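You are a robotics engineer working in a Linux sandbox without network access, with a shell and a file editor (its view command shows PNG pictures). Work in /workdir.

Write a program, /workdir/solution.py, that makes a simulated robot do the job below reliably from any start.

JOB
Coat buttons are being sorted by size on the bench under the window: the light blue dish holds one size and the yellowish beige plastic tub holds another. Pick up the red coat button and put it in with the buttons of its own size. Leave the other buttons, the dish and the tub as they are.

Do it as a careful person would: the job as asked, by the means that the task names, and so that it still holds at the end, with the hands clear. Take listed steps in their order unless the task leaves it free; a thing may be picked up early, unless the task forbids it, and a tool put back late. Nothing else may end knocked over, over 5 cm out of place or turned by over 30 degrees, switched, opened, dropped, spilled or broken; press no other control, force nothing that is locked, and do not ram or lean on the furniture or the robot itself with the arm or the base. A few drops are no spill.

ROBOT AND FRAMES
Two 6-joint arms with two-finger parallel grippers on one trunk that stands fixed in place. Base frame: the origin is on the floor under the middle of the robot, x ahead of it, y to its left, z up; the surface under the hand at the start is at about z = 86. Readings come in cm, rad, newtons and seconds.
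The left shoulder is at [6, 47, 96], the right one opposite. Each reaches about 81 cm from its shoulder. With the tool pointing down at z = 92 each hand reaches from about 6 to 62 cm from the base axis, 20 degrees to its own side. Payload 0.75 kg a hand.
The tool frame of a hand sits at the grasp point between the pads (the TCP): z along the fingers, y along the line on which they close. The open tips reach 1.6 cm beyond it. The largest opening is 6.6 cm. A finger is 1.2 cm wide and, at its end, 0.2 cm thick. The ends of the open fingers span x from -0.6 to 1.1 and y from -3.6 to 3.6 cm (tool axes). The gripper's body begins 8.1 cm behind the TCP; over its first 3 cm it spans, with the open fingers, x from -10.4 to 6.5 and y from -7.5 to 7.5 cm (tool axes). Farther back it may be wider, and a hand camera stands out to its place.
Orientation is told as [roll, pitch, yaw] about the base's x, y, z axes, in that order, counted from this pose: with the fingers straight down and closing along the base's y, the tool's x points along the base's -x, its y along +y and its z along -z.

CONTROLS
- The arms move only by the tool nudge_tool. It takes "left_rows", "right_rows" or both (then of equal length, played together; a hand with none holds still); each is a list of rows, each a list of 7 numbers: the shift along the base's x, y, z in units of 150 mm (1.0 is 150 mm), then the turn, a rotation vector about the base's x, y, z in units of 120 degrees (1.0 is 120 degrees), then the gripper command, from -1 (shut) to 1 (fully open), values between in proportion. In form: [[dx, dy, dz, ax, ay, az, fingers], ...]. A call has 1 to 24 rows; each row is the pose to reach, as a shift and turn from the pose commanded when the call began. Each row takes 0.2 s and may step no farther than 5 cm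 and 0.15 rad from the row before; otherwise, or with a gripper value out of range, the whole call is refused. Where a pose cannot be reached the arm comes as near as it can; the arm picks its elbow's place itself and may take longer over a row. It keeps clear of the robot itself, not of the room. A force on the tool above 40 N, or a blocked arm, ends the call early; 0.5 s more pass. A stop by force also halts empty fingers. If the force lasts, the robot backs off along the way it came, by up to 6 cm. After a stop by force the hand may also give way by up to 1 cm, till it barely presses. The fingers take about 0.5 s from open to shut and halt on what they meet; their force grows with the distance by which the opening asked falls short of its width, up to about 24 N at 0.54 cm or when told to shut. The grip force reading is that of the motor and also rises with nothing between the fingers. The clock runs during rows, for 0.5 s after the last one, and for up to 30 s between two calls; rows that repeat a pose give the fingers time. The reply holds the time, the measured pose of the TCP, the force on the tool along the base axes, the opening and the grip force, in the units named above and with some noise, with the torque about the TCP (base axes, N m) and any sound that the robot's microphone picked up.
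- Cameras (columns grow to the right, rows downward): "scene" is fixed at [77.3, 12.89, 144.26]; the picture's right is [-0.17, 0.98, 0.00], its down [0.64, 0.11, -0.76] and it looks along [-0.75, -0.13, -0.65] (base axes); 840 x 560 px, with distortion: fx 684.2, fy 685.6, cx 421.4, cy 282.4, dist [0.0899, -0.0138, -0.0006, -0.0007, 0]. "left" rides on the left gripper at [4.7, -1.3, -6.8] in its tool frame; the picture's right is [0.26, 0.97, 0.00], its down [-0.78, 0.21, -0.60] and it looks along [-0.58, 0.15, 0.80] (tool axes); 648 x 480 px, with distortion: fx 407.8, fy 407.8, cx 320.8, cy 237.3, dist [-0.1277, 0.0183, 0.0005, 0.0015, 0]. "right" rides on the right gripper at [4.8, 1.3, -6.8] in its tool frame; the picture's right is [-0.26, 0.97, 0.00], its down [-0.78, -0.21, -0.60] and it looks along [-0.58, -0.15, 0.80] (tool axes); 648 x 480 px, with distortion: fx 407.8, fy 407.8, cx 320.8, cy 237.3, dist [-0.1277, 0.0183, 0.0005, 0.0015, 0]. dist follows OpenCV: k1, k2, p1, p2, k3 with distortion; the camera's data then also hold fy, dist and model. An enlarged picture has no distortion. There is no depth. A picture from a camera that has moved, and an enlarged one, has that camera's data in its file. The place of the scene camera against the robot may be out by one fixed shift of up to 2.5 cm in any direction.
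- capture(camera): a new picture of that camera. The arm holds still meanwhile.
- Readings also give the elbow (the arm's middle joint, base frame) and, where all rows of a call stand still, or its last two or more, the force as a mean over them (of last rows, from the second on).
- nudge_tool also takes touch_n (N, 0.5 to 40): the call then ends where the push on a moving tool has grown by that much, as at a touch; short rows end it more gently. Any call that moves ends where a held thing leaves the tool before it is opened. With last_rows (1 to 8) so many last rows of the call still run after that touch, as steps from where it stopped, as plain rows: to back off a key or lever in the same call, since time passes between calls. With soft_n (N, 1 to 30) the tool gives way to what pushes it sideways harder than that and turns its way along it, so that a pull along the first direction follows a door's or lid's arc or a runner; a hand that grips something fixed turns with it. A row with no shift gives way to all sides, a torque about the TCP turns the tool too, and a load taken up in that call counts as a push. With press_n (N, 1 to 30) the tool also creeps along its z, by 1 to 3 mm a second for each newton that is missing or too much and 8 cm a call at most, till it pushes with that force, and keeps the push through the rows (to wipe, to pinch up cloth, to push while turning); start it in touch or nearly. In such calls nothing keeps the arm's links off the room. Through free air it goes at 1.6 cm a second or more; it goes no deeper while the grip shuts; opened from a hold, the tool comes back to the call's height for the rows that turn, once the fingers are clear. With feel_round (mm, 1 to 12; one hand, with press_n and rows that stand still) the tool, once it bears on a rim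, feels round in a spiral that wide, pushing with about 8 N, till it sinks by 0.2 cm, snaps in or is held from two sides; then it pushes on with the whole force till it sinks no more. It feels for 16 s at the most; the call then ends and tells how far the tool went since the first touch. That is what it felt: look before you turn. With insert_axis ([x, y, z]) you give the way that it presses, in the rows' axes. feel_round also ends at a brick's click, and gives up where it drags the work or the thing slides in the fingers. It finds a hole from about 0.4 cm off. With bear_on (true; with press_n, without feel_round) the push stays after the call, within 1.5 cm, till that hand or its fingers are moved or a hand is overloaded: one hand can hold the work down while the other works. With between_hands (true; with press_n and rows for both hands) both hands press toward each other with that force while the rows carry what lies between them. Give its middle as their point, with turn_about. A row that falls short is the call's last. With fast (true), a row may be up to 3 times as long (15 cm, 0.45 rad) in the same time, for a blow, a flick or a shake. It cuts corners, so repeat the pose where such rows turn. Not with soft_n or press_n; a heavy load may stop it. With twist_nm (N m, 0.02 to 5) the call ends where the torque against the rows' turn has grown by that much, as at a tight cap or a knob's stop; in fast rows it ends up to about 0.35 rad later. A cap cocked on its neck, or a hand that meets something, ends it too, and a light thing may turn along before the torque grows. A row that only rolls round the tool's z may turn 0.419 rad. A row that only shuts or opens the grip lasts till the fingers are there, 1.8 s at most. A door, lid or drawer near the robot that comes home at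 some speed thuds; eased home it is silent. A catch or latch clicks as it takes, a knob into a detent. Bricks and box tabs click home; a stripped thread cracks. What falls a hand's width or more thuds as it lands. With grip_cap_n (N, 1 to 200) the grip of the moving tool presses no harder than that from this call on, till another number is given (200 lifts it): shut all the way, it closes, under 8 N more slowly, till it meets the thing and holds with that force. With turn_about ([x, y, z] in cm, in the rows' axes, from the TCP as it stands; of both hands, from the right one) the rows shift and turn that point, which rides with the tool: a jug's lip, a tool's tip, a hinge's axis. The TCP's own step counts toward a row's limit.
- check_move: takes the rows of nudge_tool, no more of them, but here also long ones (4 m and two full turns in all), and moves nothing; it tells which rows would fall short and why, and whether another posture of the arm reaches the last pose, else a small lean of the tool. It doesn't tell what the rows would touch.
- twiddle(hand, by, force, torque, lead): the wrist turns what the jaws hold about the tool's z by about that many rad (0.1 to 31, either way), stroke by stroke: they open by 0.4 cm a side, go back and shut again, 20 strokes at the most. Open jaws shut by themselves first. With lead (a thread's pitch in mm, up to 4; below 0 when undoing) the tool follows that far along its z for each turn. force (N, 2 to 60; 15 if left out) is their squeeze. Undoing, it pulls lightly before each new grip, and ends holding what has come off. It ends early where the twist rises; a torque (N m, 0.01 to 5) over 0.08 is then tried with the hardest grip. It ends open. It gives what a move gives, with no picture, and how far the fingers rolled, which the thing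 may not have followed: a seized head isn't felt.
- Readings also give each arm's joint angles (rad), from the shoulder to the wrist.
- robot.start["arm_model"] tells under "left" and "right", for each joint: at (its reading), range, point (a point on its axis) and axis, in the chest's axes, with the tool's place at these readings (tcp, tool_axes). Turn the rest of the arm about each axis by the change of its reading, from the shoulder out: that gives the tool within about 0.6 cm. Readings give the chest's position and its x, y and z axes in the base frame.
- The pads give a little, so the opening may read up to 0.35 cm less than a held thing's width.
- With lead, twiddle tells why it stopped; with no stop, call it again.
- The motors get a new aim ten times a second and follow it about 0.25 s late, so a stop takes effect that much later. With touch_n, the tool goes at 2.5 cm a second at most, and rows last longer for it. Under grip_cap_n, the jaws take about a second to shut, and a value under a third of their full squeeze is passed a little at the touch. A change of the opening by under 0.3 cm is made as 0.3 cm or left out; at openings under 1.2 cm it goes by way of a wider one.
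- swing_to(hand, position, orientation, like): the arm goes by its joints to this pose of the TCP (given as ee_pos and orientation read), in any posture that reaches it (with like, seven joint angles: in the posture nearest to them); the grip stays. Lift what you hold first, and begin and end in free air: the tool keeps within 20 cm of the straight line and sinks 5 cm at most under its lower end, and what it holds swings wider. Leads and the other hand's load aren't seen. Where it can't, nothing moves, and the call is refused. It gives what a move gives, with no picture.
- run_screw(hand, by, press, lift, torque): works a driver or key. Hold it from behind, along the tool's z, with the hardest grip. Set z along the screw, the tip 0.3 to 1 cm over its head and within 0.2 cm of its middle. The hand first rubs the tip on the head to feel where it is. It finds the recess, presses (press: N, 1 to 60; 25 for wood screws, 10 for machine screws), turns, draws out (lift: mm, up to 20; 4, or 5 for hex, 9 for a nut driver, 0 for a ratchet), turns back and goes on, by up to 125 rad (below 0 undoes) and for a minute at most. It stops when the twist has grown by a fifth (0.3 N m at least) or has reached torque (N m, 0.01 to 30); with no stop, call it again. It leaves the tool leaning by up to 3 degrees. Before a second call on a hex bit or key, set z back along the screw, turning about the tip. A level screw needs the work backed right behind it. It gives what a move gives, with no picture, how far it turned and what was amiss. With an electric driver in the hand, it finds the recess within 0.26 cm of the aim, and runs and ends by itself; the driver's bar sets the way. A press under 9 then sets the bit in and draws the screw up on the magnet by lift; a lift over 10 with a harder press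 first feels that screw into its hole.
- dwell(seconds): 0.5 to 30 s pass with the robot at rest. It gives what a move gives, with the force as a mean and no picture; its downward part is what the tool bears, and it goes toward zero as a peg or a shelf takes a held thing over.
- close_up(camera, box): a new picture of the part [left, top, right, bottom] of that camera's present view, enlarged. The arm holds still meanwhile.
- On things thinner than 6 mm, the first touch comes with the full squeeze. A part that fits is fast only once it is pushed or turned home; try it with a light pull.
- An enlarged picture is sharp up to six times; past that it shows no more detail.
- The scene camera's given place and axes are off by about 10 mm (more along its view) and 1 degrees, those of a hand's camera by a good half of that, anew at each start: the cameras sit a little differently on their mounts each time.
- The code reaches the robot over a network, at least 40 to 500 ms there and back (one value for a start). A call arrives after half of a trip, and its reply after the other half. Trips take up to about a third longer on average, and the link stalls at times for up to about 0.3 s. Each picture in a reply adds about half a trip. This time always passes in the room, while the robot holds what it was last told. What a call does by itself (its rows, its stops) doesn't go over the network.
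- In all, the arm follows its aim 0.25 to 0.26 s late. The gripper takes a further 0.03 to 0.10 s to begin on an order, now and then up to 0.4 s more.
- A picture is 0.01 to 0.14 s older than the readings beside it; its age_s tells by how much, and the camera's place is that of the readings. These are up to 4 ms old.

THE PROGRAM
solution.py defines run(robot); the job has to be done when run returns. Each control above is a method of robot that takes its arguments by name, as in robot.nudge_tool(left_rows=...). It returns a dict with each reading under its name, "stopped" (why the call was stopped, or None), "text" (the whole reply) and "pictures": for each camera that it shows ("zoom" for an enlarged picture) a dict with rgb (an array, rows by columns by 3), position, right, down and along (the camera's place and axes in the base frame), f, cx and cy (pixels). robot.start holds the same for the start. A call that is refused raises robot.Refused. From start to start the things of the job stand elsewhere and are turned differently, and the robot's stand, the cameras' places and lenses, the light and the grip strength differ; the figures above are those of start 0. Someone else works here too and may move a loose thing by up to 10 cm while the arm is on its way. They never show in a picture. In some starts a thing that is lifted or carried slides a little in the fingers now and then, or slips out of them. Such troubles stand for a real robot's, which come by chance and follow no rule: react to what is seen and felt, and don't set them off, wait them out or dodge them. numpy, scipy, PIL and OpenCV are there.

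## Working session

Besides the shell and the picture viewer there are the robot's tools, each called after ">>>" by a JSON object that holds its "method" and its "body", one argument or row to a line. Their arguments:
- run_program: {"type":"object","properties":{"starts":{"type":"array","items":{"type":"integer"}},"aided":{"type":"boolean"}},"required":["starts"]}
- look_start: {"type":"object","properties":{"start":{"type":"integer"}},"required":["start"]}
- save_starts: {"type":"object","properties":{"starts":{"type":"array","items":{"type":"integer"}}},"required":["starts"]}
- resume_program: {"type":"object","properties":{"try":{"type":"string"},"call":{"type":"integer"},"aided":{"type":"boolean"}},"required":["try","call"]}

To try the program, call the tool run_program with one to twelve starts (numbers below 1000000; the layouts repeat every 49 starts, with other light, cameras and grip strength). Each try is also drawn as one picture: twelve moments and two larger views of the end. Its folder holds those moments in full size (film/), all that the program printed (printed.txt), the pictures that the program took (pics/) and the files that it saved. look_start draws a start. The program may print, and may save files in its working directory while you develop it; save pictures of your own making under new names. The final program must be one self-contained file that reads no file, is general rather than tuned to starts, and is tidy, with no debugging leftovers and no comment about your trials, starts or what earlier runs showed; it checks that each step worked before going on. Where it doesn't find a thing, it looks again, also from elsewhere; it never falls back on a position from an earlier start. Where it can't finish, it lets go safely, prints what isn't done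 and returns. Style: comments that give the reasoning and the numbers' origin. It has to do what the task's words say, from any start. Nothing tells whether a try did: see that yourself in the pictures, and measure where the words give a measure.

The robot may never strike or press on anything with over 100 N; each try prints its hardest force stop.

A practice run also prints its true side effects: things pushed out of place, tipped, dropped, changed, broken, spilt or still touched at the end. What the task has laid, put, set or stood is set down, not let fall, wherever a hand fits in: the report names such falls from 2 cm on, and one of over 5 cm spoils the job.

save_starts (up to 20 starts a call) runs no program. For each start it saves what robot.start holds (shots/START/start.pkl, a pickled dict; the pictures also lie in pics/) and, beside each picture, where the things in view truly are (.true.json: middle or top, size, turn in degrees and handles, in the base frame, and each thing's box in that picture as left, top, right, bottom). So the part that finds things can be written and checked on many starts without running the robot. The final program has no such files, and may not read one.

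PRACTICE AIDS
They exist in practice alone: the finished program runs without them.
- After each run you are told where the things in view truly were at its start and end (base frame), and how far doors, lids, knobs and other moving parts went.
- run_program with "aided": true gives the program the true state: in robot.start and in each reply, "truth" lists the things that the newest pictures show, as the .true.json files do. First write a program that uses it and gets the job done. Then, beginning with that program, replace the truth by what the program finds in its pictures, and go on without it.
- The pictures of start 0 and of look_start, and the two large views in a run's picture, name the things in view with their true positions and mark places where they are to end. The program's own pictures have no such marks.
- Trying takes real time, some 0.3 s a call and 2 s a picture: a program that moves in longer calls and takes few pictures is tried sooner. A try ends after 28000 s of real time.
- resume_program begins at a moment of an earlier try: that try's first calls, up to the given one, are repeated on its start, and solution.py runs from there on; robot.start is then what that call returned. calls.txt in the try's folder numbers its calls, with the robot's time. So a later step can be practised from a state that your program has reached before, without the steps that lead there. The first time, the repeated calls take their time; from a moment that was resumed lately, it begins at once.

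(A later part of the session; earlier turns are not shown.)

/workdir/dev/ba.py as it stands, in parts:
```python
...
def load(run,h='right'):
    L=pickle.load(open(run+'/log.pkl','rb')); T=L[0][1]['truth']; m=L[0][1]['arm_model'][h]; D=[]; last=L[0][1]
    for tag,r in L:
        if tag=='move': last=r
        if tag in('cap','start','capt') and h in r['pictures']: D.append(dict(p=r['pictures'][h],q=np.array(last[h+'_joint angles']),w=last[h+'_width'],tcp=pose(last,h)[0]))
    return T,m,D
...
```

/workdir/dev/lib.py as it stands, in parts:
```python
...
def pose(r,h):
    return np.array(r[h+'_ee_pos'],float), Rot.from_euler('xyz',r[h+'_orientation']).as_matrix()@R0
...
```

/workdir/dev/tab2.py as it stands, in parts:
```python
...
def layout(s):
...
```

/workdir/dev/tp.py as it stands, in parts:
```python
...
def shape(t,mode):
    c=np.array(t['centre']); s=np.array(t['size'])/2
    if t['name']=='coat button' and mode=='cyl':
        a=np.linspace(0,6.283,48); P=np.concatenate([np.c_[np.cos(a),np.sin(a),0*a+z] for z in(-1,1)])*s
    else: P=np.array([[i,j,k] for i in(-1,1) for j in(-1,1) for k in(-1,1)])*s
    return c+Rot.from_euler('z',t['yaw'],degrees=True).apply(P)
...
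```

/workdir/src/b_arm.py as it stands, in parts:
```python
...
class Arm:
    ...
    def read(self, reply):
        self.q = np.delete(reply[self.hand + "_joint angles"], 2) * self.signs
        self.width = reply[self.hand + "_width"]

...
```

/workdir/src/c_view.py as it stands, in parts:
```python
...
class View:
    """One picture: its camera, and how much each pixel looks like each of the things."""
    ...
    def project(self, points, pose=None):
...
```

```bash
cd /workdir; ls; ls dev src runs; cat src/a_head.py; cat src/b_arm.py
```

```text
dev
pics
runs
shots
solution.py
src
start0
dev:
ba.py
exp1.py
exp2.py
exp3.py
fing.py
fing2.py
fit.py
kin.py
lib.py
logwrap.py
m1.png
m2.png
mont.py
t1.py
t2.py
t3.py
t4.py
t5.py
t6.py
tab.py
tab2.py
tp.py

runs:
003_start7
004_start14
005_start4

src:
a_head.py
b_arm.py
c_view.py
"""Put the red coat button in with the buttons of its own size.

The hand works turned half round and leaning outward. Its camera then looks
straight down, and its bulky housing trails behind, away from what stands on
the bench. Dish, tub, button and fingertips are fitted to the pictures together
with the errors of the arm, because a pinch on a rim 0.4 cm high needs
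millimetres and the readings alone are out by degrees.

Lengths are in cm, angles in rad, places in the base frame.
"""
import itertools

import cv2
import numpy as np
from scipy import ndimage
from scipy.spatial import ConvexHull
from scipy.spatial.transform import Rotation

HANDS = ("left", "right")
UP = np.array([0.0, 0.0, 1.0])
BENCH = 86.0        # the work surface, from the robot's description
OPEN = 6.6          # largest opening, from the robot's description
THICK = 0.4         # thickness of a coat button
FLOOR = 0.4         # a tray's buttons lie this far above the bench
TRAYS = {"dish": (15.0, 11.0, 3.0), "tub": (20.0, 12.0, 5.0)}   # outer length, width, height


class Trouble(Exception):
    """A step cannot be done; the text says why."""


def turn(vector):
    return Rotation.from_rotvec(vector).as_matrix()


def about(axis, angle):
    """Rotation matrices about the x, y or z axis (0, 1, 2), for one angle or an array of them."""
    cos, sin = np.cos(angle), np.sin(angle)
    i, j = (axis + 1) % 3, (axis + 2) % 3
    out = np.zeros(np.shape(angle) + (3, 3))
    out[..., axis, axis] = 1
    out[..., i, i], out[..., j, j], out[..., j, i], out[..., i, j] = cos, cos, sin, -sin
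    return out


def unit(vector):
    return vector / np.linalg.norm(vector, axis=-1, keepdims=True)


def prism(outline, height):
    return np.vstack([np.c_[outline, np.full(len(outline), z)] for z in (0.0, height)])


def circle(radius, count=24):
    angle = np.arange(count) * 2 * np.pi / count
    return radius * np.c_[np.cos(angle), np.sin(angle)]


def tray_shape(name):
    """Corner points of a tray: a box whose upright edges are rounded to 0.9 cm."""
    length, width, height = TRAYS[name]
    arc = circle(0.9, 20) @ about(2, np.pi / 20)[:2, :2]
    return prism(arc + np.sign(arc) * [length / 2 - 0.9, width / 2 - 0.9], height)


# The last 2.5 cm of one finger in tool axes, y counted from its pad, as the hand cameras show it:
# four corners of the tip, then the same four edges farther up.
FINGER = np.array([[-0.21, -0.02, 1.64], [-0.26, 0.17, 1.60], [0.76, 0.00, 1.68], [0.76, 0.15, 1.70],
                   [-1.07, 0.22, -0.80], [-0.85, 0.82, -0.90], [1.38, 0.00, -0.90], [1.27, 1.17, -0.78]])


def finger_shape(width, side, length=2.5):
    points = np.vstack([FINGER[:4], FINGER[:4] + (FINGER[4:] - FINGER[:4]) * length / 2.5])
    return (points + [0, width / 2, 0]) * [1, side, 1]


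# ---------------------------------------------------------------------------------------------
# The arms

class Arm:
    """One arm. Postures are six angles: waist, shoulder, elbow, forearm roll, wrist, spin.

    The left arm's angles are mirrored, so that the same formulas serve both arms.
    """

    # Tool axes in a frame whose x runs along the fingers.
    TOOL = about(1, -np.pi / 2) @ np.diag([-1.0, 1.0, -1.0])
    # Half of each joint's dead band: friction holds a joint till its aim is this far ahead. Only
    # shoulder and elbow need it taken up; the light wrist joints would chatter.
    SLACK = np.array([1.0, 19.0, 5.0, 0.0, 0.0, 0.0]) * 1e-3
    STRAIGHT = 0.42     # least elbow angle: 13 degrees short of straight costs only 0.4 cm of reach

    def __init__(self, robot, hand):
        self.robot, self.hand = robot, hand
        model = robot.start["arm_model"][hand]
        self.side = -np.sign(model["axis"][0][2])       # +1 for the arm on the left
        self.signs = np.array([-self.side, 1, 1, -self.side, 1, -self.side])
        point = np.array(model["point"])
        upper = point[3] - point[1]
        self.shoulder = point[1] + robot.start["chest position"]
        self.lengths = [np.linalg.norm(v) for v in (upper, point[5] - point[3], model["tcp"] - point[5])]
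        self.crank = np.arccos(upper[2] / self.lengths[0]) - model["at"][1]     # the upper arm is cranked
        self.low, self.high = np.delete(model["range"], 2, axis=0).T + [[0.06], [-0.06]]
        self.low[2] = self.STRAIGHT
        self.read(robot.start)
        self.aim = self.q.copy()        # the posture last commanded
        self.wound = np.zeros(6)        # where each joint stands within its dead band
        self.grip = OPEN

    def read(self, reply):
        self.q = np.delete(reply[self.hand + "_joint angles"], 2) * self.signs
        self.width = reply[self.hand + "_width"]

    def chain(self, q):
        """Elbow, wrist, TCP and tool axes of one posture or of an array of them."""
        waist, shoulder, elbow, roll, wrist, spin = np.moveaxis(q, -1, 0)
        upper = about(2, waist) @ about(1, shoulder + self.crank - np.pi / 2)
        fore = about(2, waist) @ about(1, shoulder + elbow - np.pi / 2)
        axes = fore @ about(0, roll) @ about(1, wrist) @ about(0, spin) @ self.TOOL
        at_elbow = self.shoulder + self.lengths[0] * upper[..., 0]
        at_wrist = at_elbow + self.lengths[1] * fore[..., 0]
        return at_elbow, at_wrist, at_wrist + self.lengths[2] * axes[..., 2], axes

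    def solve(self, tcp, axes):
        """The elbow-up posture for a pose, or for arrays of them. Out of reach, the arm is straight."""
        a, b, c = self.lengths
        x, y, z = np.moveaxis(tcp - c * axes[..., 2] - self.shoulder, -1, 0)
        bend = np.arccos(np.clip((x * x + y * y + z * z - a * a - b * b) / (2 * a * b), -1, 1))
        rise = np.arctan2(z, np.hypot(x, y)) + np.arctan2(b * np.sin(bend), a + b * np.cos(bend))
        waist = np.arctan2(y, x)
        rest = np.swapaxes(about(2, waist) @ about(1, bend - rise), -1, -2) @ axes @ self.TOOL.T
        return np.stack([waist, np.pi / 2 - rise - self.crank, bend + self.crank,
                         np.arctan2(rest[..., 1, 0], -rest[..., 2, 0]),
                         np.arccos(np.clip(rest[..., 0, 0], -1, 1)),
                         np.arctan2(rest[..., 0, 1], rest[..., 0, 2])], axis=-1)

    def allows(self, q):
        """Within the joints' ranges, and clear of the straight wrist where roll and spin flip over."""
        return np.all((q > self.low) & (q < self.high), axis=-1) & (q[..., 4] > 0.3) & (abs(q[..., 3]) < 1.4)

    def play(self, aims):
        """Command these postures, a row each. False if the robot stopped on the way."""
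        tcp, axes = self.chain(np.array(aims))[2:]
        from_tcp, from_axes = self.chain(self.aim)[2:]
        turns = Rotation.from_matrix(axes @ from_axes.T).as_rotvec(degrees=True)
        rows = np.c_[(tcp - from_tcp) / 15, turns / 120, np.full(len(aims), 2 * self.grip / OPEN - 1)]
        reply = self.robot.nudge_tool(**{self.hand + "_rows": rows.tolist()})
        before = self.q
        self.read(reply)
        self.wound = np.clip(self.wound + (aims[-1] - self.aim) - (self.q - before), -self.SLACK, self.SLACK)
        self.aim = aims[-1]
        if reply["stopped"]:
            # After a stop the commanded pose is the measured one.
            print(f"{self.hand} arm stopped: {reply['stopped']}")
            self.aim, self.wound = self.q.copy(), np.zeros(6)
        return not reply["stopped"]

    def follow(self, path, step=3.0):
        """Go through these postures, at most `step` cm a row. False if the robot stopped on the way."""
        # Sag and friction make the aim lead the joints. Keeping that lead corrects what the last move
        # missed; 0.15 rad is twice the most that they ever need.
        lead = np.clip(self.aim - self.q, -0.15, 0.15)
        wound, aims = self.wound, [self.aim]
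        for before, q in zip([self.q, *path], path):
            # A joint that turns back gets its dead band taken up, short of the far edge by 30 % in
            # case its friction is less.
            way = np.sign(q - before) * (abs(q - before) > 0.002)
            take_up = way * np.maximum(0.7 * self.SLACK - way * wound, 0)
            lead, wound = lead + take_up, wound + take_up
            aim = q + lead
            aim[2] = max(aim[2], self.STRAIGHT - 0.08)      # past straight, corrections would run away
            aims += self.split(aims[-1], aim, step)
        aims = aims[1:] + aims[-1:]     # the last row twice, to come to rest
        # 20 rows a call keep its turn, which counts from the call's start, under half a turn.
        return all(self.play(aims[i:i + 20]) for i in range(0, len(aims), 20))

    def split(self, start, end, step):
        """Rows from one posture to another within `step` cm and 0.12 rad each (0.15 is the limit)."""
        for count in itertools.count(2):     # a single row would jerk, and the wrist overshoot
            rows = np.linspace(start, end, count + 1)
            tcp, axes = self.chain(rows)[2:]
            turns = Rotation.from_matrix(axes[1:] @ np.swapaxes(axes[:-1], 1, 2)).magnitude()
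            if (np.linalg.norm(np.diff(tcp, axis=0), axis=1).max() <= step and turns.max() <= 0.12
                    and abs(end - start).max() <= 0.2 * count):
                return list(rows[1:])

    def settle(self, q, within=0.1, step=3.0):
        """Go to a posture and correct till the readings are within so many cm (and 1 degree)."""
        tcp, axes = self.chain(q)[2:]
        for _ in range(8):
            now_tcp, now_axes = self.chain(self.q)[2:]
            if np.linalg.norm(tcp - now_tcp) < within and np.linalg.norm(axes - now_axes) < 0.025:
                break
            if not self.follow([q], step):
                return False
        return True

    def set_grip(self, width):
        """Open or shut to this width. Five rows give the fingers their delay and half a second."""
        self.grip = float(np.clip(width, 0, OPEN))
        self.play([self.aim] * 5)


def attitude(heading, lean):
    """Tool axes with the fingers closing level, leaning out along `heading`, the camera on top."""
    return about(2, heading) @ about(1, -lean) @ np.diag([1.0, -1.0, -1.0])
```

```bash
cd /workdir; cat src/c_view.py; cat dev/t6.py; cat dev/tab2.py; cat dev/logwrap.py
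```

```text
# ---------------------------------------------------------------------------------------------
# Pictures

class View:
    """One picture: its camera, and how much each pixel looks like each of the things."""

    WOOD = np.array([220.0, 180.0, 130.0], np.float32)      # the bench's colour in plain light

    def __init__(self, picture):
        self.focus = np.array([picture["f"], picture.get("fy", picture["f"])])
        self.centre = np.array([picture["cx"], picture["cy"]])
        self.dist = np.array(picture.get("dist", np.zeros(5)), float)
        axes = np.array([picture["right"], picture["down"], picture["along"]], float).T
        self.pose = np.array(picture["position"], float), Rotation.from_matrix(axes).as_matrix()
        self.hidden = np.zeros(picture["rgb"].shape[:2], bool)      # what the hand's own fingers cover
        self.fitted = set()
        self.grade(np.ascontiguousarray(picture["rgb"]))

    def grade(self, rgb):
        # The bench is the commonest warm colour in every picture. Scaling it to WOOD takes out the
        # camera's brightness and colour cast.
        hue, strength, value = np.moveaxis(cv2.cvtColor(rgb, cv2.COLOR_RGB2HSV), 2, 0)
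        warm = (hue > 8) & (hue < 23) & (strength > 45) & (strength < 170) & (value > 70) & (value < 252)
        warm &= value > 0.7 * np.percentile(value[warm], 80) if warm.any() else False     # not the floor
        wood = np.median(rgb[warm], axis=0) if warm.sum() > 2000 else self.WOOD
        self.image = cv2.GaussianBlur(rgb.astype(np.float32), (0, 0), 0.7) * np.float32(self.WOOD / wood)
        self.chroma = self.image / (self.image.sum(axis=2, keepdims=True) + 1)
        red, green, blue = np.moveaxis(self.image, 2, 0)
        r, g, b = np.moveaxis(self.chroma, 2, 0)
        lit = self.image.max(axis=2) > 90
        burnt = rgb.max(axis=2) > 251       # clipped wood turns yellow, so it can't be told from the tub
        # Each score is 0 on wood, however it is shaded, and about 1 on the thing.
        self.score = {"dish": (b - r + 0.17) / 0.24,
                      "tub": (g - b - 1.25 * (r - g)) / 0.11,
                      "red": (red * self.WOOD[1] / self.WOOD[0] - green) / 130,
                      "fingers": -self.image.max(axis=2) / self.WOOD[0]}
        # Red has no more green than blue, even when glare turns it pink; orange and wood have.
        self.mask = {"dish": lit & (b - r > 0.025) & (b > g),
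                     "tub": lit & ~burnt & (self.score["tub"] > 0.45) & (r - b > 0.08),
                     "red": (red - green > 35) & (r - g > 0.08) & (green - blue < 0.22 * (red - green))}
        self.wood = lit & (abs(self.score["tub"]) < 0.45) & (abs(self.score["dish"]) < 0.42)

    def project(self, points, pose=None):
        place, axes = pose or self.pose
        seen = (points - place) @ axes
        x, y = np.moveaxis(seen[..., :2] / np.maximum(seen[..., 2:], 0.3), -1, 0)
        k1, k2, p1, p2, k3 = self.dist
        rr = np.minimum(x * x + y * y, 2.0)      # the lens formula folds back far outside the picture
        scale = 1 + rr * (k1 + rr * (k2 + rr * k3))
        shift = np.clip([2 * p1 * x * y + p2 * (rr + 2 * x * x), 2 * p2 * x * y + p1 * (rr + 2 * y * y)], -.1, .1)
        return np.stack([x * scale + shift[0], y * scale + shift[1]], axis=-1) * self.focus + self.centre

    def ground(self, pixels, height):
        """Where the rays through these pixels meet the level plane at this height."""
        flat = ((np.asarray(pixels, float) - self.centre) / self.focus).reshape(-1, 1, 2)
        flat = cv2.undistortPoints(flat, np.eye(3), self.dist)[:, 0]
        place, axes = self.pose
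        rays = np.c_[flat, np.ones(len(flat))] @ axes.T
        return place + rays * (height - place[2]) / np.minimum(rays[:, 2:], -1e-3)

    def pick(self, image, pixels, outside):
        """The values of an image at these pixels; `outside` off the picture and behind the fingers."""
        image = np.where(self.hidden, outside, image).astype(np.float32)
        return ndimage.map_coordinates(image, [pixels[..., 1], pixels[..., 0]], order=1, cval=outside)

    def outline(self, shape, pose):
        """Points 3 px apart round a convex shape's outline: as mixes of its corners, and normals."""
        seen = (shape - pose[0]) @ pose[1]
        if seen[:, 2].min() < 1.0:
            return np.zeros((0, len(shape))), np.zeros((0, 2))
        flat = seen[:, :2] / seen[:, 2:]
        hull = ConvexHull(flat).vertices
        corner = np.eye(len(shape))
        mixes, ways = [], []
        for a, b in zip(hull, np.roll(hull, -1)):
            count = int(np.clip(np.linalg.norm(flat[a] - flat[b]) * self.focus[0] / 3, 1, 150))
            part = (np.arange(count)[:, None] + 0.5) / count
            mixes.append((1 - part) * corner[a] + part * corner[b])
            ways.append(np.tile(corner[b] - corner[a], (count, 1)))
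        mixes, ways = np.vstack(mixes), np.vstack(ways)
        along = unit(self.project((mixes + 1e-3 * ways) @ shape, pose) - self.project(mixes @ shape, pose))
        return mixes, np.c_[along[:, 1], -along[:, 0]]

    def edges(self, name, pixels, normals, reach):
        """Where a thing's score falls most along each normal, within `reach` px.

        Returns these places, which of them are true edges, and which could be looked at at all.
        """
        offsets = np.arange(-reach - 3, reach + 3.1, 0.5)
        line = self.pick(self.score[name], pixels[:, None] + offsets[:, None] * normals[:, None], np.nan)
        # The mean of 3 px inside less that of 3 px outside.
        fall = sum(np.roll(line, k, axis=1) - np.roll(line, -k, axis=1) for k in range(1, 7))[:, 6:-6] / 6
        fall = np.nan_to_num(fall, nan=-1.0)
        best = fall.argmax(axis=1)
        inner = np.clip(best, 1, fall.shape[1] - 2)
        before, peak, after = (fall[np.arange(len(fall)), inner + k] for k in (-1, 0, 1))
        offset = offsets[6 + inner] + 0.25 * (before - after) / np.minimum(before - 2 * peak + after, -1e-6)
        found = (best == inner) & (peak > 0.2) & (before > 0) & (after > 0)
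        return pixels + offset[:, None] * normals, found, fall[:, fall.shape[1] // 2] > -1

    def disc(self, contour, height):
        """Middle, diameter and roundness of the button with this outline, its top at this height.

        The diameter is taken across the line of sight, where the button's side adds nothing to it.
        """
        points = self.ground(cv2.convexHull(contour)[:, 0], height)[:, :2]
        along = unit(points.mean(axis=0) - self.pose[0][:2] + 1e-6)
        axes = np.array([along, [-along[1], along[0]]])
        low, high = (points @ axes.T).min(axis=0), (points @ axes.T).max(axis=0)
        # The outline runs through the middles of the outermost pixels: half a pixel short each side.
        pixel = (points.mean(axis=0) - self.pose[0][:2]) @ self.pose[1][:2, 2]
        pixel = (pixel + (height - self.pose[0][2]) * self.pose[1][2, 2]) / self.focus[0]
        length, diameter = high - low + pixel
        area = cv2.contourArea(points.astype(np.float32)) if len(points) > 2 else 0.0
        roundness = area / (np.pi / 4 * max(length - pixel, diameter - pixel, 0.1) ** 2)
        return (low + high) / 2 @ axes, diameter, roundness

    def red_discs(self, height=BENCH + THICK):
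        """Red things of a button's size that lie amid bench or tray, the roundest first."""
        mask = cv2.morphologyEx((self.mask["red"] & ~self.hidden).astype(np.uint8), cv2.MORPH_CLOSE, np.ones((3, 3)))
        support = self.wood | self.mask["dish"] | self.mask["tub"] | (self.image.min(axis=2) > 180)
        found = []
        for contour in cv2.findContours(mask, cv2.RETR_EXTERNAL, cv2.CHAIN_APPROX_NONE)[0]:
            if len(contour) < 16:
                continue
            middle, diameter, roundness = self.disc(contour, height)
            ring = np.c_[middle + circle(diameter / 2 + 1.2), np.full(24, height)]
            ring = self.pick(support, self.project(ring), np.nan)
            # Half the ring has to be bench: the red shoes on the rack below it have none round them.
            if 1.2 < diameter < 5 and roundness > 0.35 and np.nansum(ring) >= max(6, 0.5 * np.isfinite(ring).sum()):
                found.append((middle, diameter, roundness))
        return sorted(found, key=lambda disc: -disc[2])

    def tray_evidence(self, name):
        """For each cell of PLAN: +1 if the tray may stand on it, -1 if it is bare bench, 0 if unknown."""
        foot, top = (self.project(PLAN + UP * z) for z in (BENCH, BENCH + TRAYS[name][2]))
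        own = np.minimum(*(self.pick(self.mask[name], pixels, 0) for pixels in (foot, top)))
        return own - np.maximum(*(self.pick(self.wood, pixels, 0) for pixels in (foot, top)))

    def buttons_in(self, name, pose):
        """Middle, diameter and roundness of whatever differs in colour from a tray's floor."""
        length, width, _ = TRAYS[name]
        height = BENCH + FLOOR + THICK
        inside = np.ones(self.hidden.shape, bool)
        for z in (height, BENCH + TRAYS[name][2]):      # the floor, as far as it shows through the rim
            corners = np.array([[1, 1], [-1, 1], [-1, -1], [1, -1]]) * [length / 2 - 0.4, width / 2 - 0.4]
            border = np.vstack([np.linspace(a, b, 8) for a, b in zip(corners, np.roll(corners, -1, axis=0))])
            pixels = self.project(placed(np.c_[border, np.full(len(border), z - BENCH)], pose))
            inside &= cv2.fillPoly(np.zeros(inside.shape, np.uint8), [pixels.astype(np.int32)], 1) > 0
        inside &= ~self.hidden
        if inside.sum() < 200:
            return []
        # Shade shifts the floor's chroma by up to 0.05; a coloured button differs by 0.2.
        odd = np.linalg.norm(self.chroma - np.median(self.chroma[inside], axis=0), axis=2) > 0.09
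        odd = cv2.morphologyEx((odd & inside).astype(np.uint8), cv2.MORPH_CLOSE, np.ones((3, 3)))
        contours = cv2.findContours(odd, cv2.RETR_EXTERNAL, cv2.CHAIN_APPROX_NONE)[0]
        discs = [self.disc(contour, height) for contour in contours if len(contour) >= 16]
        return [disc for disc in discs if 1.2 < disc[1] < 5 and disc[2] > 0.35]


def placed(shape, pose):
    """A shape stood on the bench at pose = (x, y, yaw)."""
    return shape @ about(2, pose[2]).T + [pose[0], pose[1], BENCH]


# The plan of all that the arms can reach, in cells of half a centimetre.
CELL = 0.5
PLAN = np.stack(np.meshgrid(np.arange(10, 90, CELL), np.arange(-65, 65, CELL), [0.0], indexing="ij"), -1)[:, :, 0]


def tray_stencil(name, yaw):
    """+1 on a tray's footprint and -1 on a band of 2.5 cm round it, scaled so that a full match is 1."""
    length, width, _ = TRAYS[name]
    span = np.arange(-30, 31) * CELL
    local = abs(np.stack(np.meshgrid(span, span, indexing="ij"), -1) @ about(2, yaw)[:2, :2])
    beyond = (local - [length / 2, width / 2]).max(axis=2)
    stencil = np.clip(-beyond / CELL, -1, 1) * (beyond < 2.5)
    return (stencil / abs(stencil).sum()).astype(np.float32)


def tray_match(name, evidence, yaw):
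    """How well a tray so turned matches at each cell: it needs its colour inside and bench round it."""
    stencil = tray_stencil(name, yaw)
    parts = [cv2.filter2D(evidence, -1, part / abs(part).sum(), borderType=cv2.BORDER_CONSTANT)
             for part in (np.maximum(stencil, 0), np.minimum(stencil, 0))]
    return np.sqrt(np.maximum(parts[0], 0) * np.maximum(parts[1], 0))


def find_tray(name, evidence):
    """The best pose (x, y, yaw) of a tray to within a cell and 5 degrees, and its match from 0 to 1."""
    yaws = np.radians(np.arange(-90, 90, 5))
    match = np.array([tray_match(name, evidence, yaw) for yaw in yaws])
    k, i, j = np.unravel_index(match.argmax(), match.shape)
    return np.r_[PLAN[i, j, :2], yaws[k]], match[k, i, j]


import pickle,numpy as np,sys,os,time
sys.path.insert(0,'dev')
from tab2 import layout
np.set_printoptions(suppress=True,linewidth=200,precision=1)
exec(''.join(open('src/'+f).read() for f in('a_head.py','b_arm.py','c_view.py')))
for s in sorted(int(x) for x in os.listdir('shots')):
    d=pickle.load(open(f'shots/{s}/start.pkl','rb')); L=layout(s); D=L['capsule dish'][:2]; o=f'{s:2d}'
    for c in('scene','left','right'):
        v=View(d['pictures'][c]); o+=' |'
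        for n,t in(('dish',D),('tub',D+[0,-24])):
            p,m=find_tray(n,v.tray_evidence(n)); o+=f' {m:.2f}/{np.linalg.norm(p[:2]-t):<2.0f}' if m>.12 else '    -   '
        o+=' R'+','.join(f'{np.linalg.norm(m-L["red"][:2]):.0f}/{dd:.1f}/{r:.1f}' for m,dd,r in v.red_discs()).ljust(9)
    print(o)
import sys; sys.path.insert(0,'dev')
from tab import *
def layout(s):
    T=things(s); L={}
    for t in T:
        c=np.array(t['centre'])
        if t['name']=='coat button' and c[2]<86.4: L['red']=c; L['redd']=t['size'][0]
        elif t['name']=='coat button': L.setdefault('btn',[]).append((c,t['size'][0]))
        elif t['name'] in('capsule dish','peg tub','camera','photo booth','shoe dryer'): L[t['name']]=c; L[t['name']+'yaw']=t['yaw']; L[t['name']+'size']=t['size']
    if 'capsule dish' not in L:
        b=sorted([c for c,d in L['btn'] if d==3.0],key=lambda c:c[0])[0]; L['capsule dish']=b+[4,0,.9]
    return L
if __name__=='__main__':
  for s in sorted(int(x) for x in os.listdir('shots')):
    L=layout(s); D=L['capsule dish']
    f=lambda k:(np.round((L[k]-D)[:2],1).tolist(),L.get(k+'yaw')) if k in L else None
    print(s,'dish',D[:2],'red',L['red'][:2],L['redd'],'rel',f('red')[0],'cam',f('camera'),'tub',f('peg tub'),'booth',f('photo booth'),'dryer',f('shoe dryer'),sorted(set((d,round(c[1]-D[1])) for c,d in L['btn'])) if s>19 else '')
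  print(layout(12)['photo boothsize'],layout(12)['photo booth'],layout(14)['shoe dryersize'],layout(14)['shoe dryer'])


# ---- development only: log every call
_run = run
def run(robot):
    import pickle, traceback
    log = [('start', {}, robot.start)]
    class Wrap:
        start = robot.start; Refused = robot.Refused
        def __getattr__(s, name):
            def call(**kw):
                r = getattr(robot, name)(**kw); log.append((name, kw, r)); return r
            return call
    try: _run(Wrap())
    finally: pickle.dump(log, open('log.pkl', 'wb'))
```

```bash
cd /workdir; cat dev/mont.py; cat dev/tab.py; cat dev/ba.py; python3 dev/mont.py dev/m1.png 3 560 shots/{2,3,7,13,25,33,36,0,8}/pics/000_scene.png 2>&1 | tail -3; ls shots/2 shots/2/pics
```

```text
import sys,cv2,numpy as np
def mont(files,out,cols=3,w=640,labels=None):
    ims=[]
    for i,f in enumerate(files):
        im=cv2.imread(f) if isinstance(f,str) else f
        im=cv2.resize(im,(w,int(round(im.shape[0]*w/im.shape[1]))),interpolation=cv2.INTER_AREA if w<im.shape[1] else cv2.INTER_CUBIC)
        cv2.putText(im,labels[i] if labels else str(f)[-40:],(5,18),0,0.5,(0,255,0),1)
        ims.append(im)
    h=max(i.shape[0] for i in ims)
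    ims=[np.pad(i,((0,h-i.shape[0]),(0,0),(0,0))) for i in ims]
    while len(ims)%cols: ims.append(np.zeros_like(ims[0]))
    cv2.imwrite(out,np.vstack([np.hstack(ims[i:i+cols]) for i in range(0,len(ims),cols)]))
if __name__=='__main__':
    mont(sys.argv[4:],sys.argv[1],int(sys.argv[2]),int(sys.argv[3]))
import json,glob,pickle,os,sys
import numpy as np
def things(s):
    out=[]
    for c in ('scene','left','right'):
        for t in json.load(open(f'shots/{s}/pics/000_{c}.true.json'))['things']:
            if 'centre' in t and not any(o['name']==t['name'] and o['centre']==t['centre'] for o in out): out.append(t)
    return out
if __name__=='__main__':
  for s in sorted(int(x) for x in os.listdir('shots')):
    if len(sys.argv)>1 and s<int(sys.argv[1]): continue
    d=pickle.load(open(f'shots/{s}/start.pkl','rb'))
    print(s,'L',d['left_ee_pos'],d['left_orientation'],'R',d['right_ee_pos'],d['right_orientation'],'chest',d['chest position'], 'scene',d['pictures']['scene']['position'],d['pictures']['scene']['f'])
    T=things(s)
    print('    ',' | '.join(f"{t['name']} {t['centre']} y{t.get('yaw')}" for t in T if t['name'] in('capsule dish','peg tub','camera')))
    print('    ',' | '.join(f"{t['centre']} d{t['size'][0]}" for t in T if t['name']=='coat button'), [t['name'] for t in T if t['name'] not in('capsule dish','peg tub','coat button') and not t['name'].startswith('camera')])
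from fit import *
FV=np.array([[-0.214,-0.017,1.644],[-0.26,0.165,1.6],[0.761,0.003,1.679],[0.756,0.152,1.698],[-1.073,0.215,-0.799],[-0.847,0.815,-0.9],[1.378,0.0,-0.9],[1.27,1.174,-0.775]])
def mnt(h):
    s=1 if h=='right' else -1
    R=np.array([[-0.2560*s,0.9667,0],[-0.7759,-0.2054*s,-0.5965],[-0.5766,-0.1527*s,0.8026]]).T; u,_,v=np.linalg.svd(R)
    return u@v,np.array([4.75,1.26*s,-6.75])
def fingermask(p,h,w,xm):
    R,t=mnt(h); m=np.zeros(p['rgb'].shape[:2],np.uint8); V=np.vstack([FV[:4],FV[:4]+(FV[4:]-FV[:4])*2.2])
    for s in(-1,1): 
        c=((V+[0,w/2,0])*[1,s,1]-t-xm)@R; q=c[:,:2]/c[:,2:]*p['f']*.98+[p['cx'],p['cy']]; cv2.fillConvexPoly(m,cv2.convexHull(q.astype(np.int32)),1)
    return cv2.dilate(m,np.ones((15,15)))>0
def calm(p,h,w):
    Rm,tm=mnt(h); sc=-cv2.GaussianBlur(p['rgb'].astype(np.float32),(0,0),.7).max(2)/wood(p['rgb'])[0]; x=np.zeros(6)
    for reach in(40,40,20,8,3,3):
        R=Rot.from_rotvec(x[:3]).as_matrix()@Rm; A=[]
        for s in(-1,1):
            X,q,n=sil(p,(FV+[0,w/2,0])*[1,s,1],R,tm+x[3:],3); e,ok=snap(sc,sc>1,q,n,reach,.2); ok&=X[:,2]>-.6; A.append((X[ok],e[ok],n[ok]))
        X,e,n=[np.vstack(a) for a in zip(*A)]
        x=least_squares(lambda x:np.r_[((proj(p,X,Rot.from_rotvec(x[:3]).as_matrix()@Rm,tm+x[3:])-e)*n).sum(1),x[:3]/.005,x[3:]/.5],x,loss='cauchy',f_scale=max(1,reach/5)).x
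    return x
def twists(m,q):
    T=np.eye(4); out=[]
    for i in range(7):
        a=np.array(m['axis'][i])
        if not a.any(): continue
        a=a/np.linalg.norm(a); c=np.array(m['point'][i]); out.append((T[:3,:3]@a,T[:3,:3]@c+T[:3,3]+[0,0,96]))
        R=Rot.from_rotvec(a*(q[i]-m['at'][i])).as_matrix(); S=np.eye(4); S[:3,:3]=R; S[:3,3]=c-R@c; T=T@S
    return out
def load(run,h='right'):
    L=pickle.load(open(run+'/log.pkl','rb')); T=L[0][1]['truth']; m=L[0][1]['arm_model'][h]; D=[]; last=L[0][1]
    for tag,r in L:
        if tag=='move': last=r
        if tag in('cap','start','capt') and h in r['pictures']: D.append(dict(p=r['pictures'][h],q=np.array(last[h+'_joint angles']),w=last[h+'_width'],tcp=pose(last,h)[0]))
    return T,m,D
if __name__=='__main__':
  h='right'
  for run in sys.argv[1:]:
    T,m,D=load(run); D=D[:16]; xm=np.median([calm(d['p'],h,d['w']) for d in D[:8]],0); Rm,tm=mnt(h); print('mount',np.degrees(xm[:3]),xm[3:])
    W=world(T); B=[np.r_[t['centre'][:2],86.4] for t in T if t['name']=='coat button' and t['centre'][2]>86.3 and t['size'][0]==3]; red=[np.r_[t['centre'][:2],86] for t in T if t['name']=='coat button' and t['centre'][2]<86.3][0]
    W=[w for w in W if w[1]!='red']
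    for d in D:
        d['S']=scores(d['p']['rgb']); d['bad']=fingermask(d['p'],h,d['w'],xm[3:]); d['tw']=twists(m,d['q']); d['R']=camR(d['p']); d['t']=np.array(d['p']['position']); d['Rt']=d['R']@Rm.T
        I=cv2.GaussianBlur(d['p']['rgb'].astype(np.float32),(0,0),.7); I/=wood(d['p']['rgb'])/[220,180,130]; d['S']['teal']=(I[...,1]*.85-I[...,0])/100; d['S']['or']=(I[...,0]-I[...,2]*.8)/160
        d['J']=np.array([np.r_[a,np.cross(a,d['t']-c)] for a,c in d['tw']]).T
        mass=[(d['tw'][2][1],.9),(d['tw'][4][1],.9),(d['tcp']*.55+d['tw'][4][1]*.45,.8)]
        d['tau']=np.array([sum(np.cross(x-c,[0,0,-.098*k])@a for j,(x,k) in enumerate(mass) if j>=[0,0,1,2,2,2][i]) for i,(a,c) in enumerate(d['tw'])])
    def cam(d,v,i):
        x=d['J']@(v[:6]+v[6:12]*d['tau'])+np.r_[d['Rt']@v[12:15],d['Rt']@v[15:18]]+v[20+6*i:26+6*i]
        return Rot.from_rotvec(x[:3]).as_matrix()@d['R'],d['t']+x[3:]
    v=np.zeros(20+6*len(D)); v[12:18]=xm; v0=v.copy(); sd=np.r_[[.015,.015,.015,.04,.04,.04],[.003,.003,.003,.02,.02,.02],[.005]*3,[.1]*3,.1,.1,np.tile([.008]*3+[.2]*3,len(D))]
    for reach in(30,16,8,4,3,3):
        for i,d in enumerate(D):
            R,t=cam(d,v,i); A=[]
            for M,key,c,k in [(M,key,0,0) for M,key in W]+[(disc(3)+red,'red',red,1)]+[(disc(3)+b,'teal' if b[0]<np.mean(B,0)[0] else 'or',b,2) for b in B]:
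                if ((M-t)@R)[:,2].min()<2: continue
                X,q,n=sil(d['p'],M,R,t,3); e,ok=snap(d['S'][key],d['bad'],q,n,reach,.25); ok&=np.linalg.norm(((X-t)@R)[:,:2]/((X-t)@R)[:,2:],axis=1)<1.15
                U=(X-c)*[1,1,0]/3*(k>0); A.append((X[ok],e[ok],n[ok],U[ok],np.full((ok.sum(),1),k)))
            d['obs']=[np.vstack(a) for a in zip(*A)]
        def f(v):
            o=[]
            for i,d in enumerate(D):
                X,e,n,U,k=d['obs']; o.append(((proj(d['p'],X+U*np.r_[0,v[18:20]][k],*cam(d,v,i))-e)*n).sum(1))
            r=np.concatenate(o); c=max(.5,reach/6)
            return np.r_[np.sign(r)*c*np.sqrt(np.log1p((r/c)**2))/.6,(v-v0)/sd]
        s=least_squares(f,v,x_scale=sd,max_nfev=8); v=s.x
    C=np.sqrt(np.diag(np.linalg.inv(s.jac.T@s.jac)))
    print('off',np.degrees(v[:6]),np.degrees(C[:6]),'flex',np.degrees(v[6:12]),np.degrees(C[6:12]),'mount',np.degrees(v[12:15]),v[15:18],'dia',v[18:20]+3)
    for i,d in enumerate(D): R,t=cam(d,v,i); print(len(d['obs'][0]),np.degrees(v[20+6*i:23+6*i]),v[23+6*i:26+6*i],'tot',np.degrees(Rot.from_matrix(R@d['R'].T).as_rotvec()),t-d['t'])
shots/2:
pics
start.pkl

shots/2/pics:
000_left.json
000_left.png
000_left.true.json
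000_right.json
000_right.png
000_right.true.json
000_scene.json
000_scene.png
000_scene.true.json
```

View /workdir/dev/m1.png

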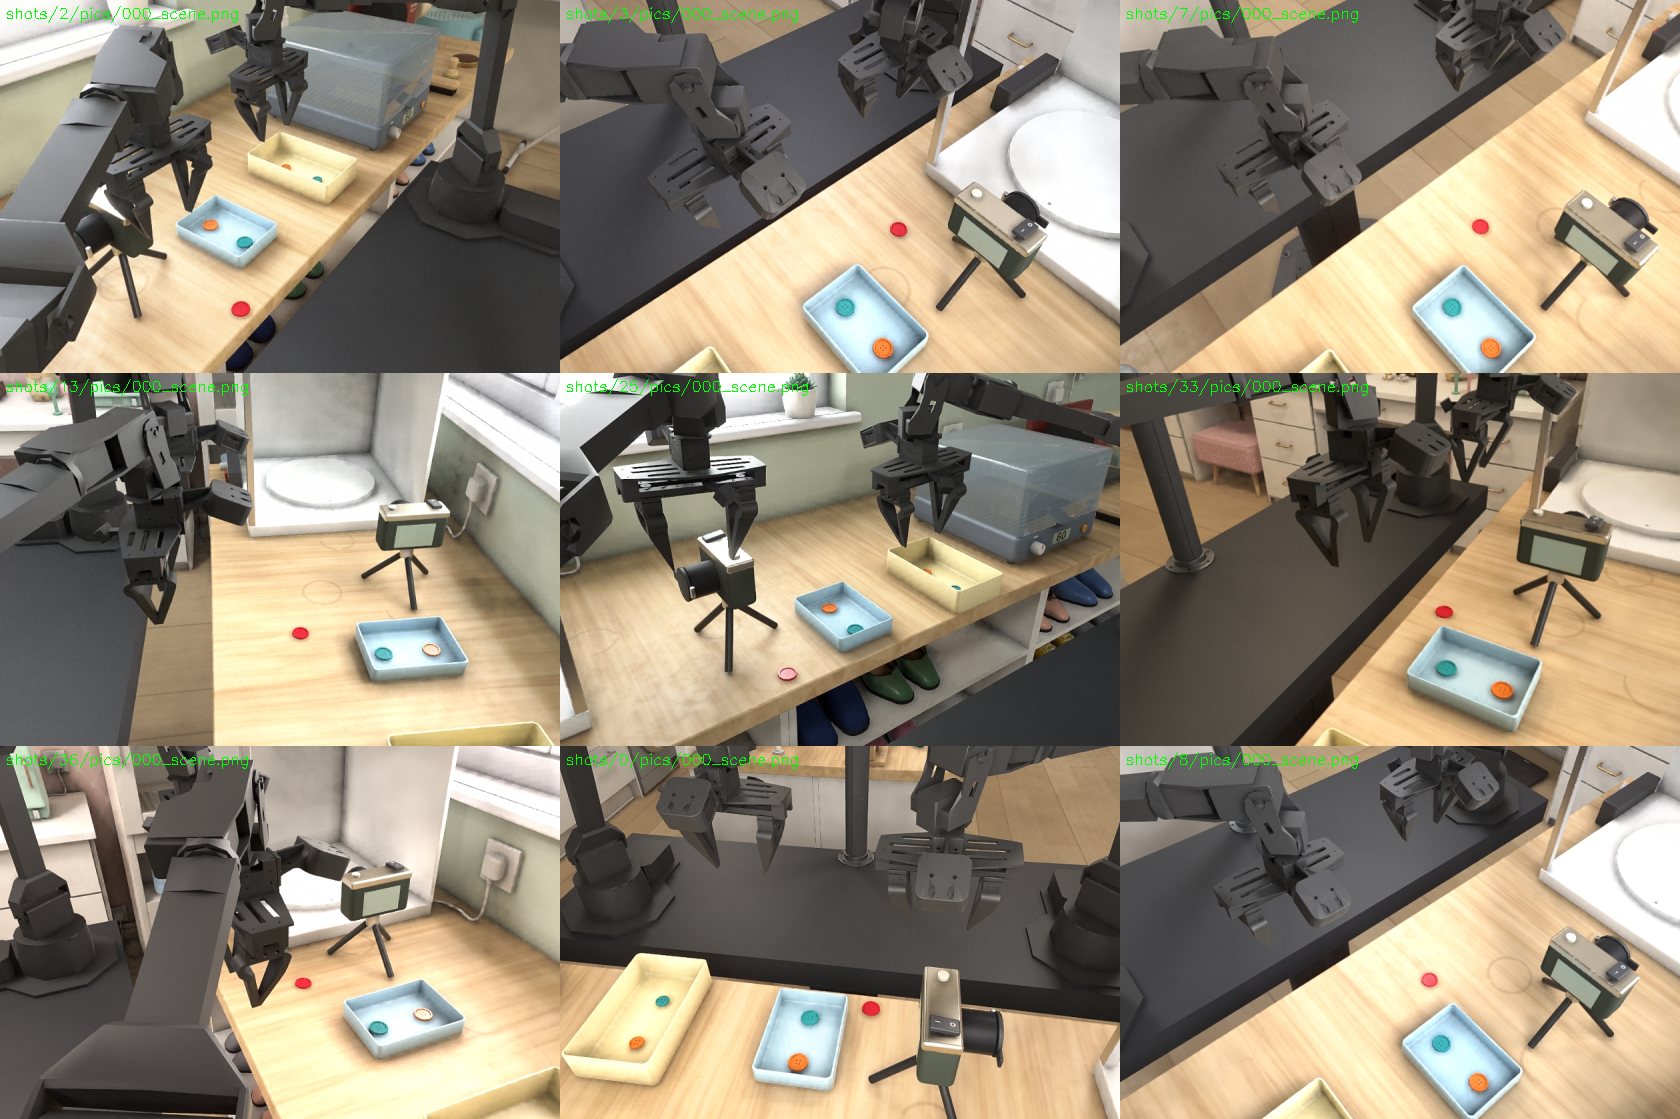

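```bash
cd /workdir; cat > dev/t7.py <<'E'
import pickle,numpy as np,sys,os,time
sys.path.insert(0,'dev')
from tab2 import layout
np.set_printoptions(suppress=True,linewidth=200,precision=0)
exec(''.join(open('src/'+f).read() for f in('a_head.py','b_arm.py','c_view.py')))
def col(v,rgb,P):
    q=v.project(P); ok=(q[:,0]>0)&(q[:,1]>0)&(q[:,0]<rgb.shape[1]-1)&(q[:,1]<rgb.shape[0]-1)&(((P-v.pose[0])@v.pose[1])[:,2]>3)
    c=rgb[q[ok,1].astype(int),q[ok,0].astype(int)].astype(float); c=c[c.max(1)>110]
    return np.median(c,0) if len(c)>30 else None
g=np.random.default_rng(0)
for s in sorted(int(x) for x in os.listdir('shots'))[::2]:
    d=pickle.load(open(f'shots/{s}/start.pkl','rb')); L=layout(s); D=L['capsule dish'][:2]; o=f'{s:2d}'
    for c in('scene','right'):
        v=View(d['pictures'][c]); rgb=d['pictures'][c]['rgb']; o+=' |'
        U=g.uniform(-1,1,(300,2))
        for n,P in(('w',np.c_[D+[0,-12]+U*[8,2],np.full(300,86)]),('d',np.c_[D+U*[5,3],np.full(300,88.)]),('t',np.c_[D+[0,-24]+U*[7,3],np.full(300,90.)])):
            x=col(v,rgb,P); o+=' '+('%3d,%3d,%3d'%tuple(x) if x is not None else '     -     ')
        k=v.image.mean((0,1))/rgb.mean((0,1)); o+=' est %3d,%3d,%3d'%tuple(View.WOOD/k)
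    print(o)
E
python3 dev/t7.py; python3 dev/mont.py dev/m1.png 4 420 shots/{2,3,7,13,25,33,36,0,8,10,12,16}/pics/000_right.png
```

```text
 0 | 255,231,180 229,246,252 255,246,186 est 228,188,142 | 254,218,170 215,232,236 243,212,151 est 220,180,133
 2 | 253,230,183 222,247,252 252,242,191 est 236,204,159 | 236,210,171 189,213,229 236,220,169 est 219,189,150
 4 | 141,121, 90 120,146,158 168,154,110 est 174,150,110 | 172,152,116 118,133,140 162,144, 94 est 214,187,147
 6 | 255,242,192 222,251,254 253,240,175 est 222,189,142 | 255,254,208 111,126,129 240,202,141 est 218,180,132
 8 | 255,238,190 219,248,255      -      est 229,194,153 | 233,210,178 162,156,156 194,176,131 est 212,183,148
10 | 200,170,131 159,182,194      -      est 199,169,129 | 212,184,148 168,181,189 215,196,144 est 231,200,157
12 | 243,237,195 220,252,254      -      est 213,193,150 | 255,236,186 143,166,175 224,197,141 est 229,190,141
14 | 219,191,151 181,208,226      -      est 206,179,143 | 244,216,175 221,237,225 203,181,135 est 223,192,149
17 | 255,233,181 226,246,253 255,252,207 est 230,192,142 | 240,224,183 215,232,237 184,151,108 est 213,184,139
19 | 182,151,108 160,180,185 218,194,139 est 222,183,137 | 206,177,134 169,190,196 198,178,124 est 229,196,148
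21 | 238,209,162 164,184,200      -      est 218,190,147 | 250,229,191 217,237,242 252,238,191 est 224,191,145
23 | 216,180,137 168,194,207      -      est 222,185,142 | 160,131, 95 136,125,130 168,144,100 est 218,182,139
25 | 227,205,161 195,226,239 247,232,177 est 224,199,163 | 255,249,199 239,254,254 253,247,183 est 216,186,142
27 | 230,195,146 167,187,193      -      est 197,167,126 | 242,212,163 190,196,200 210,185,126 est 235,202,155
29 | 228,188,143 160,176,189      -      est 213,173,134 | 255,245,206 242,254,254 254,245,188 est 226,190,146
31 | 255,240,187 199,230,246      -      est 211,177,137 | 198,184,155 172,113, 96 152,143, 99 est 197,179,147
33 | 254,215,160 199,220,219      -      est 209,173,133 | 217,186,141 192,200,198 208,189,134 est 199,169,124
35 | 242,230,184 204,245,254 241,242,190 est 212,190,149 | 252,232,193 227,241,234 166,146, 93 est 224,194,151
64 | 235,209,160 184,213,224      -      est 229,199,152 | 229,186,134 172,154,155 215,184,126 est 224,182,134
```

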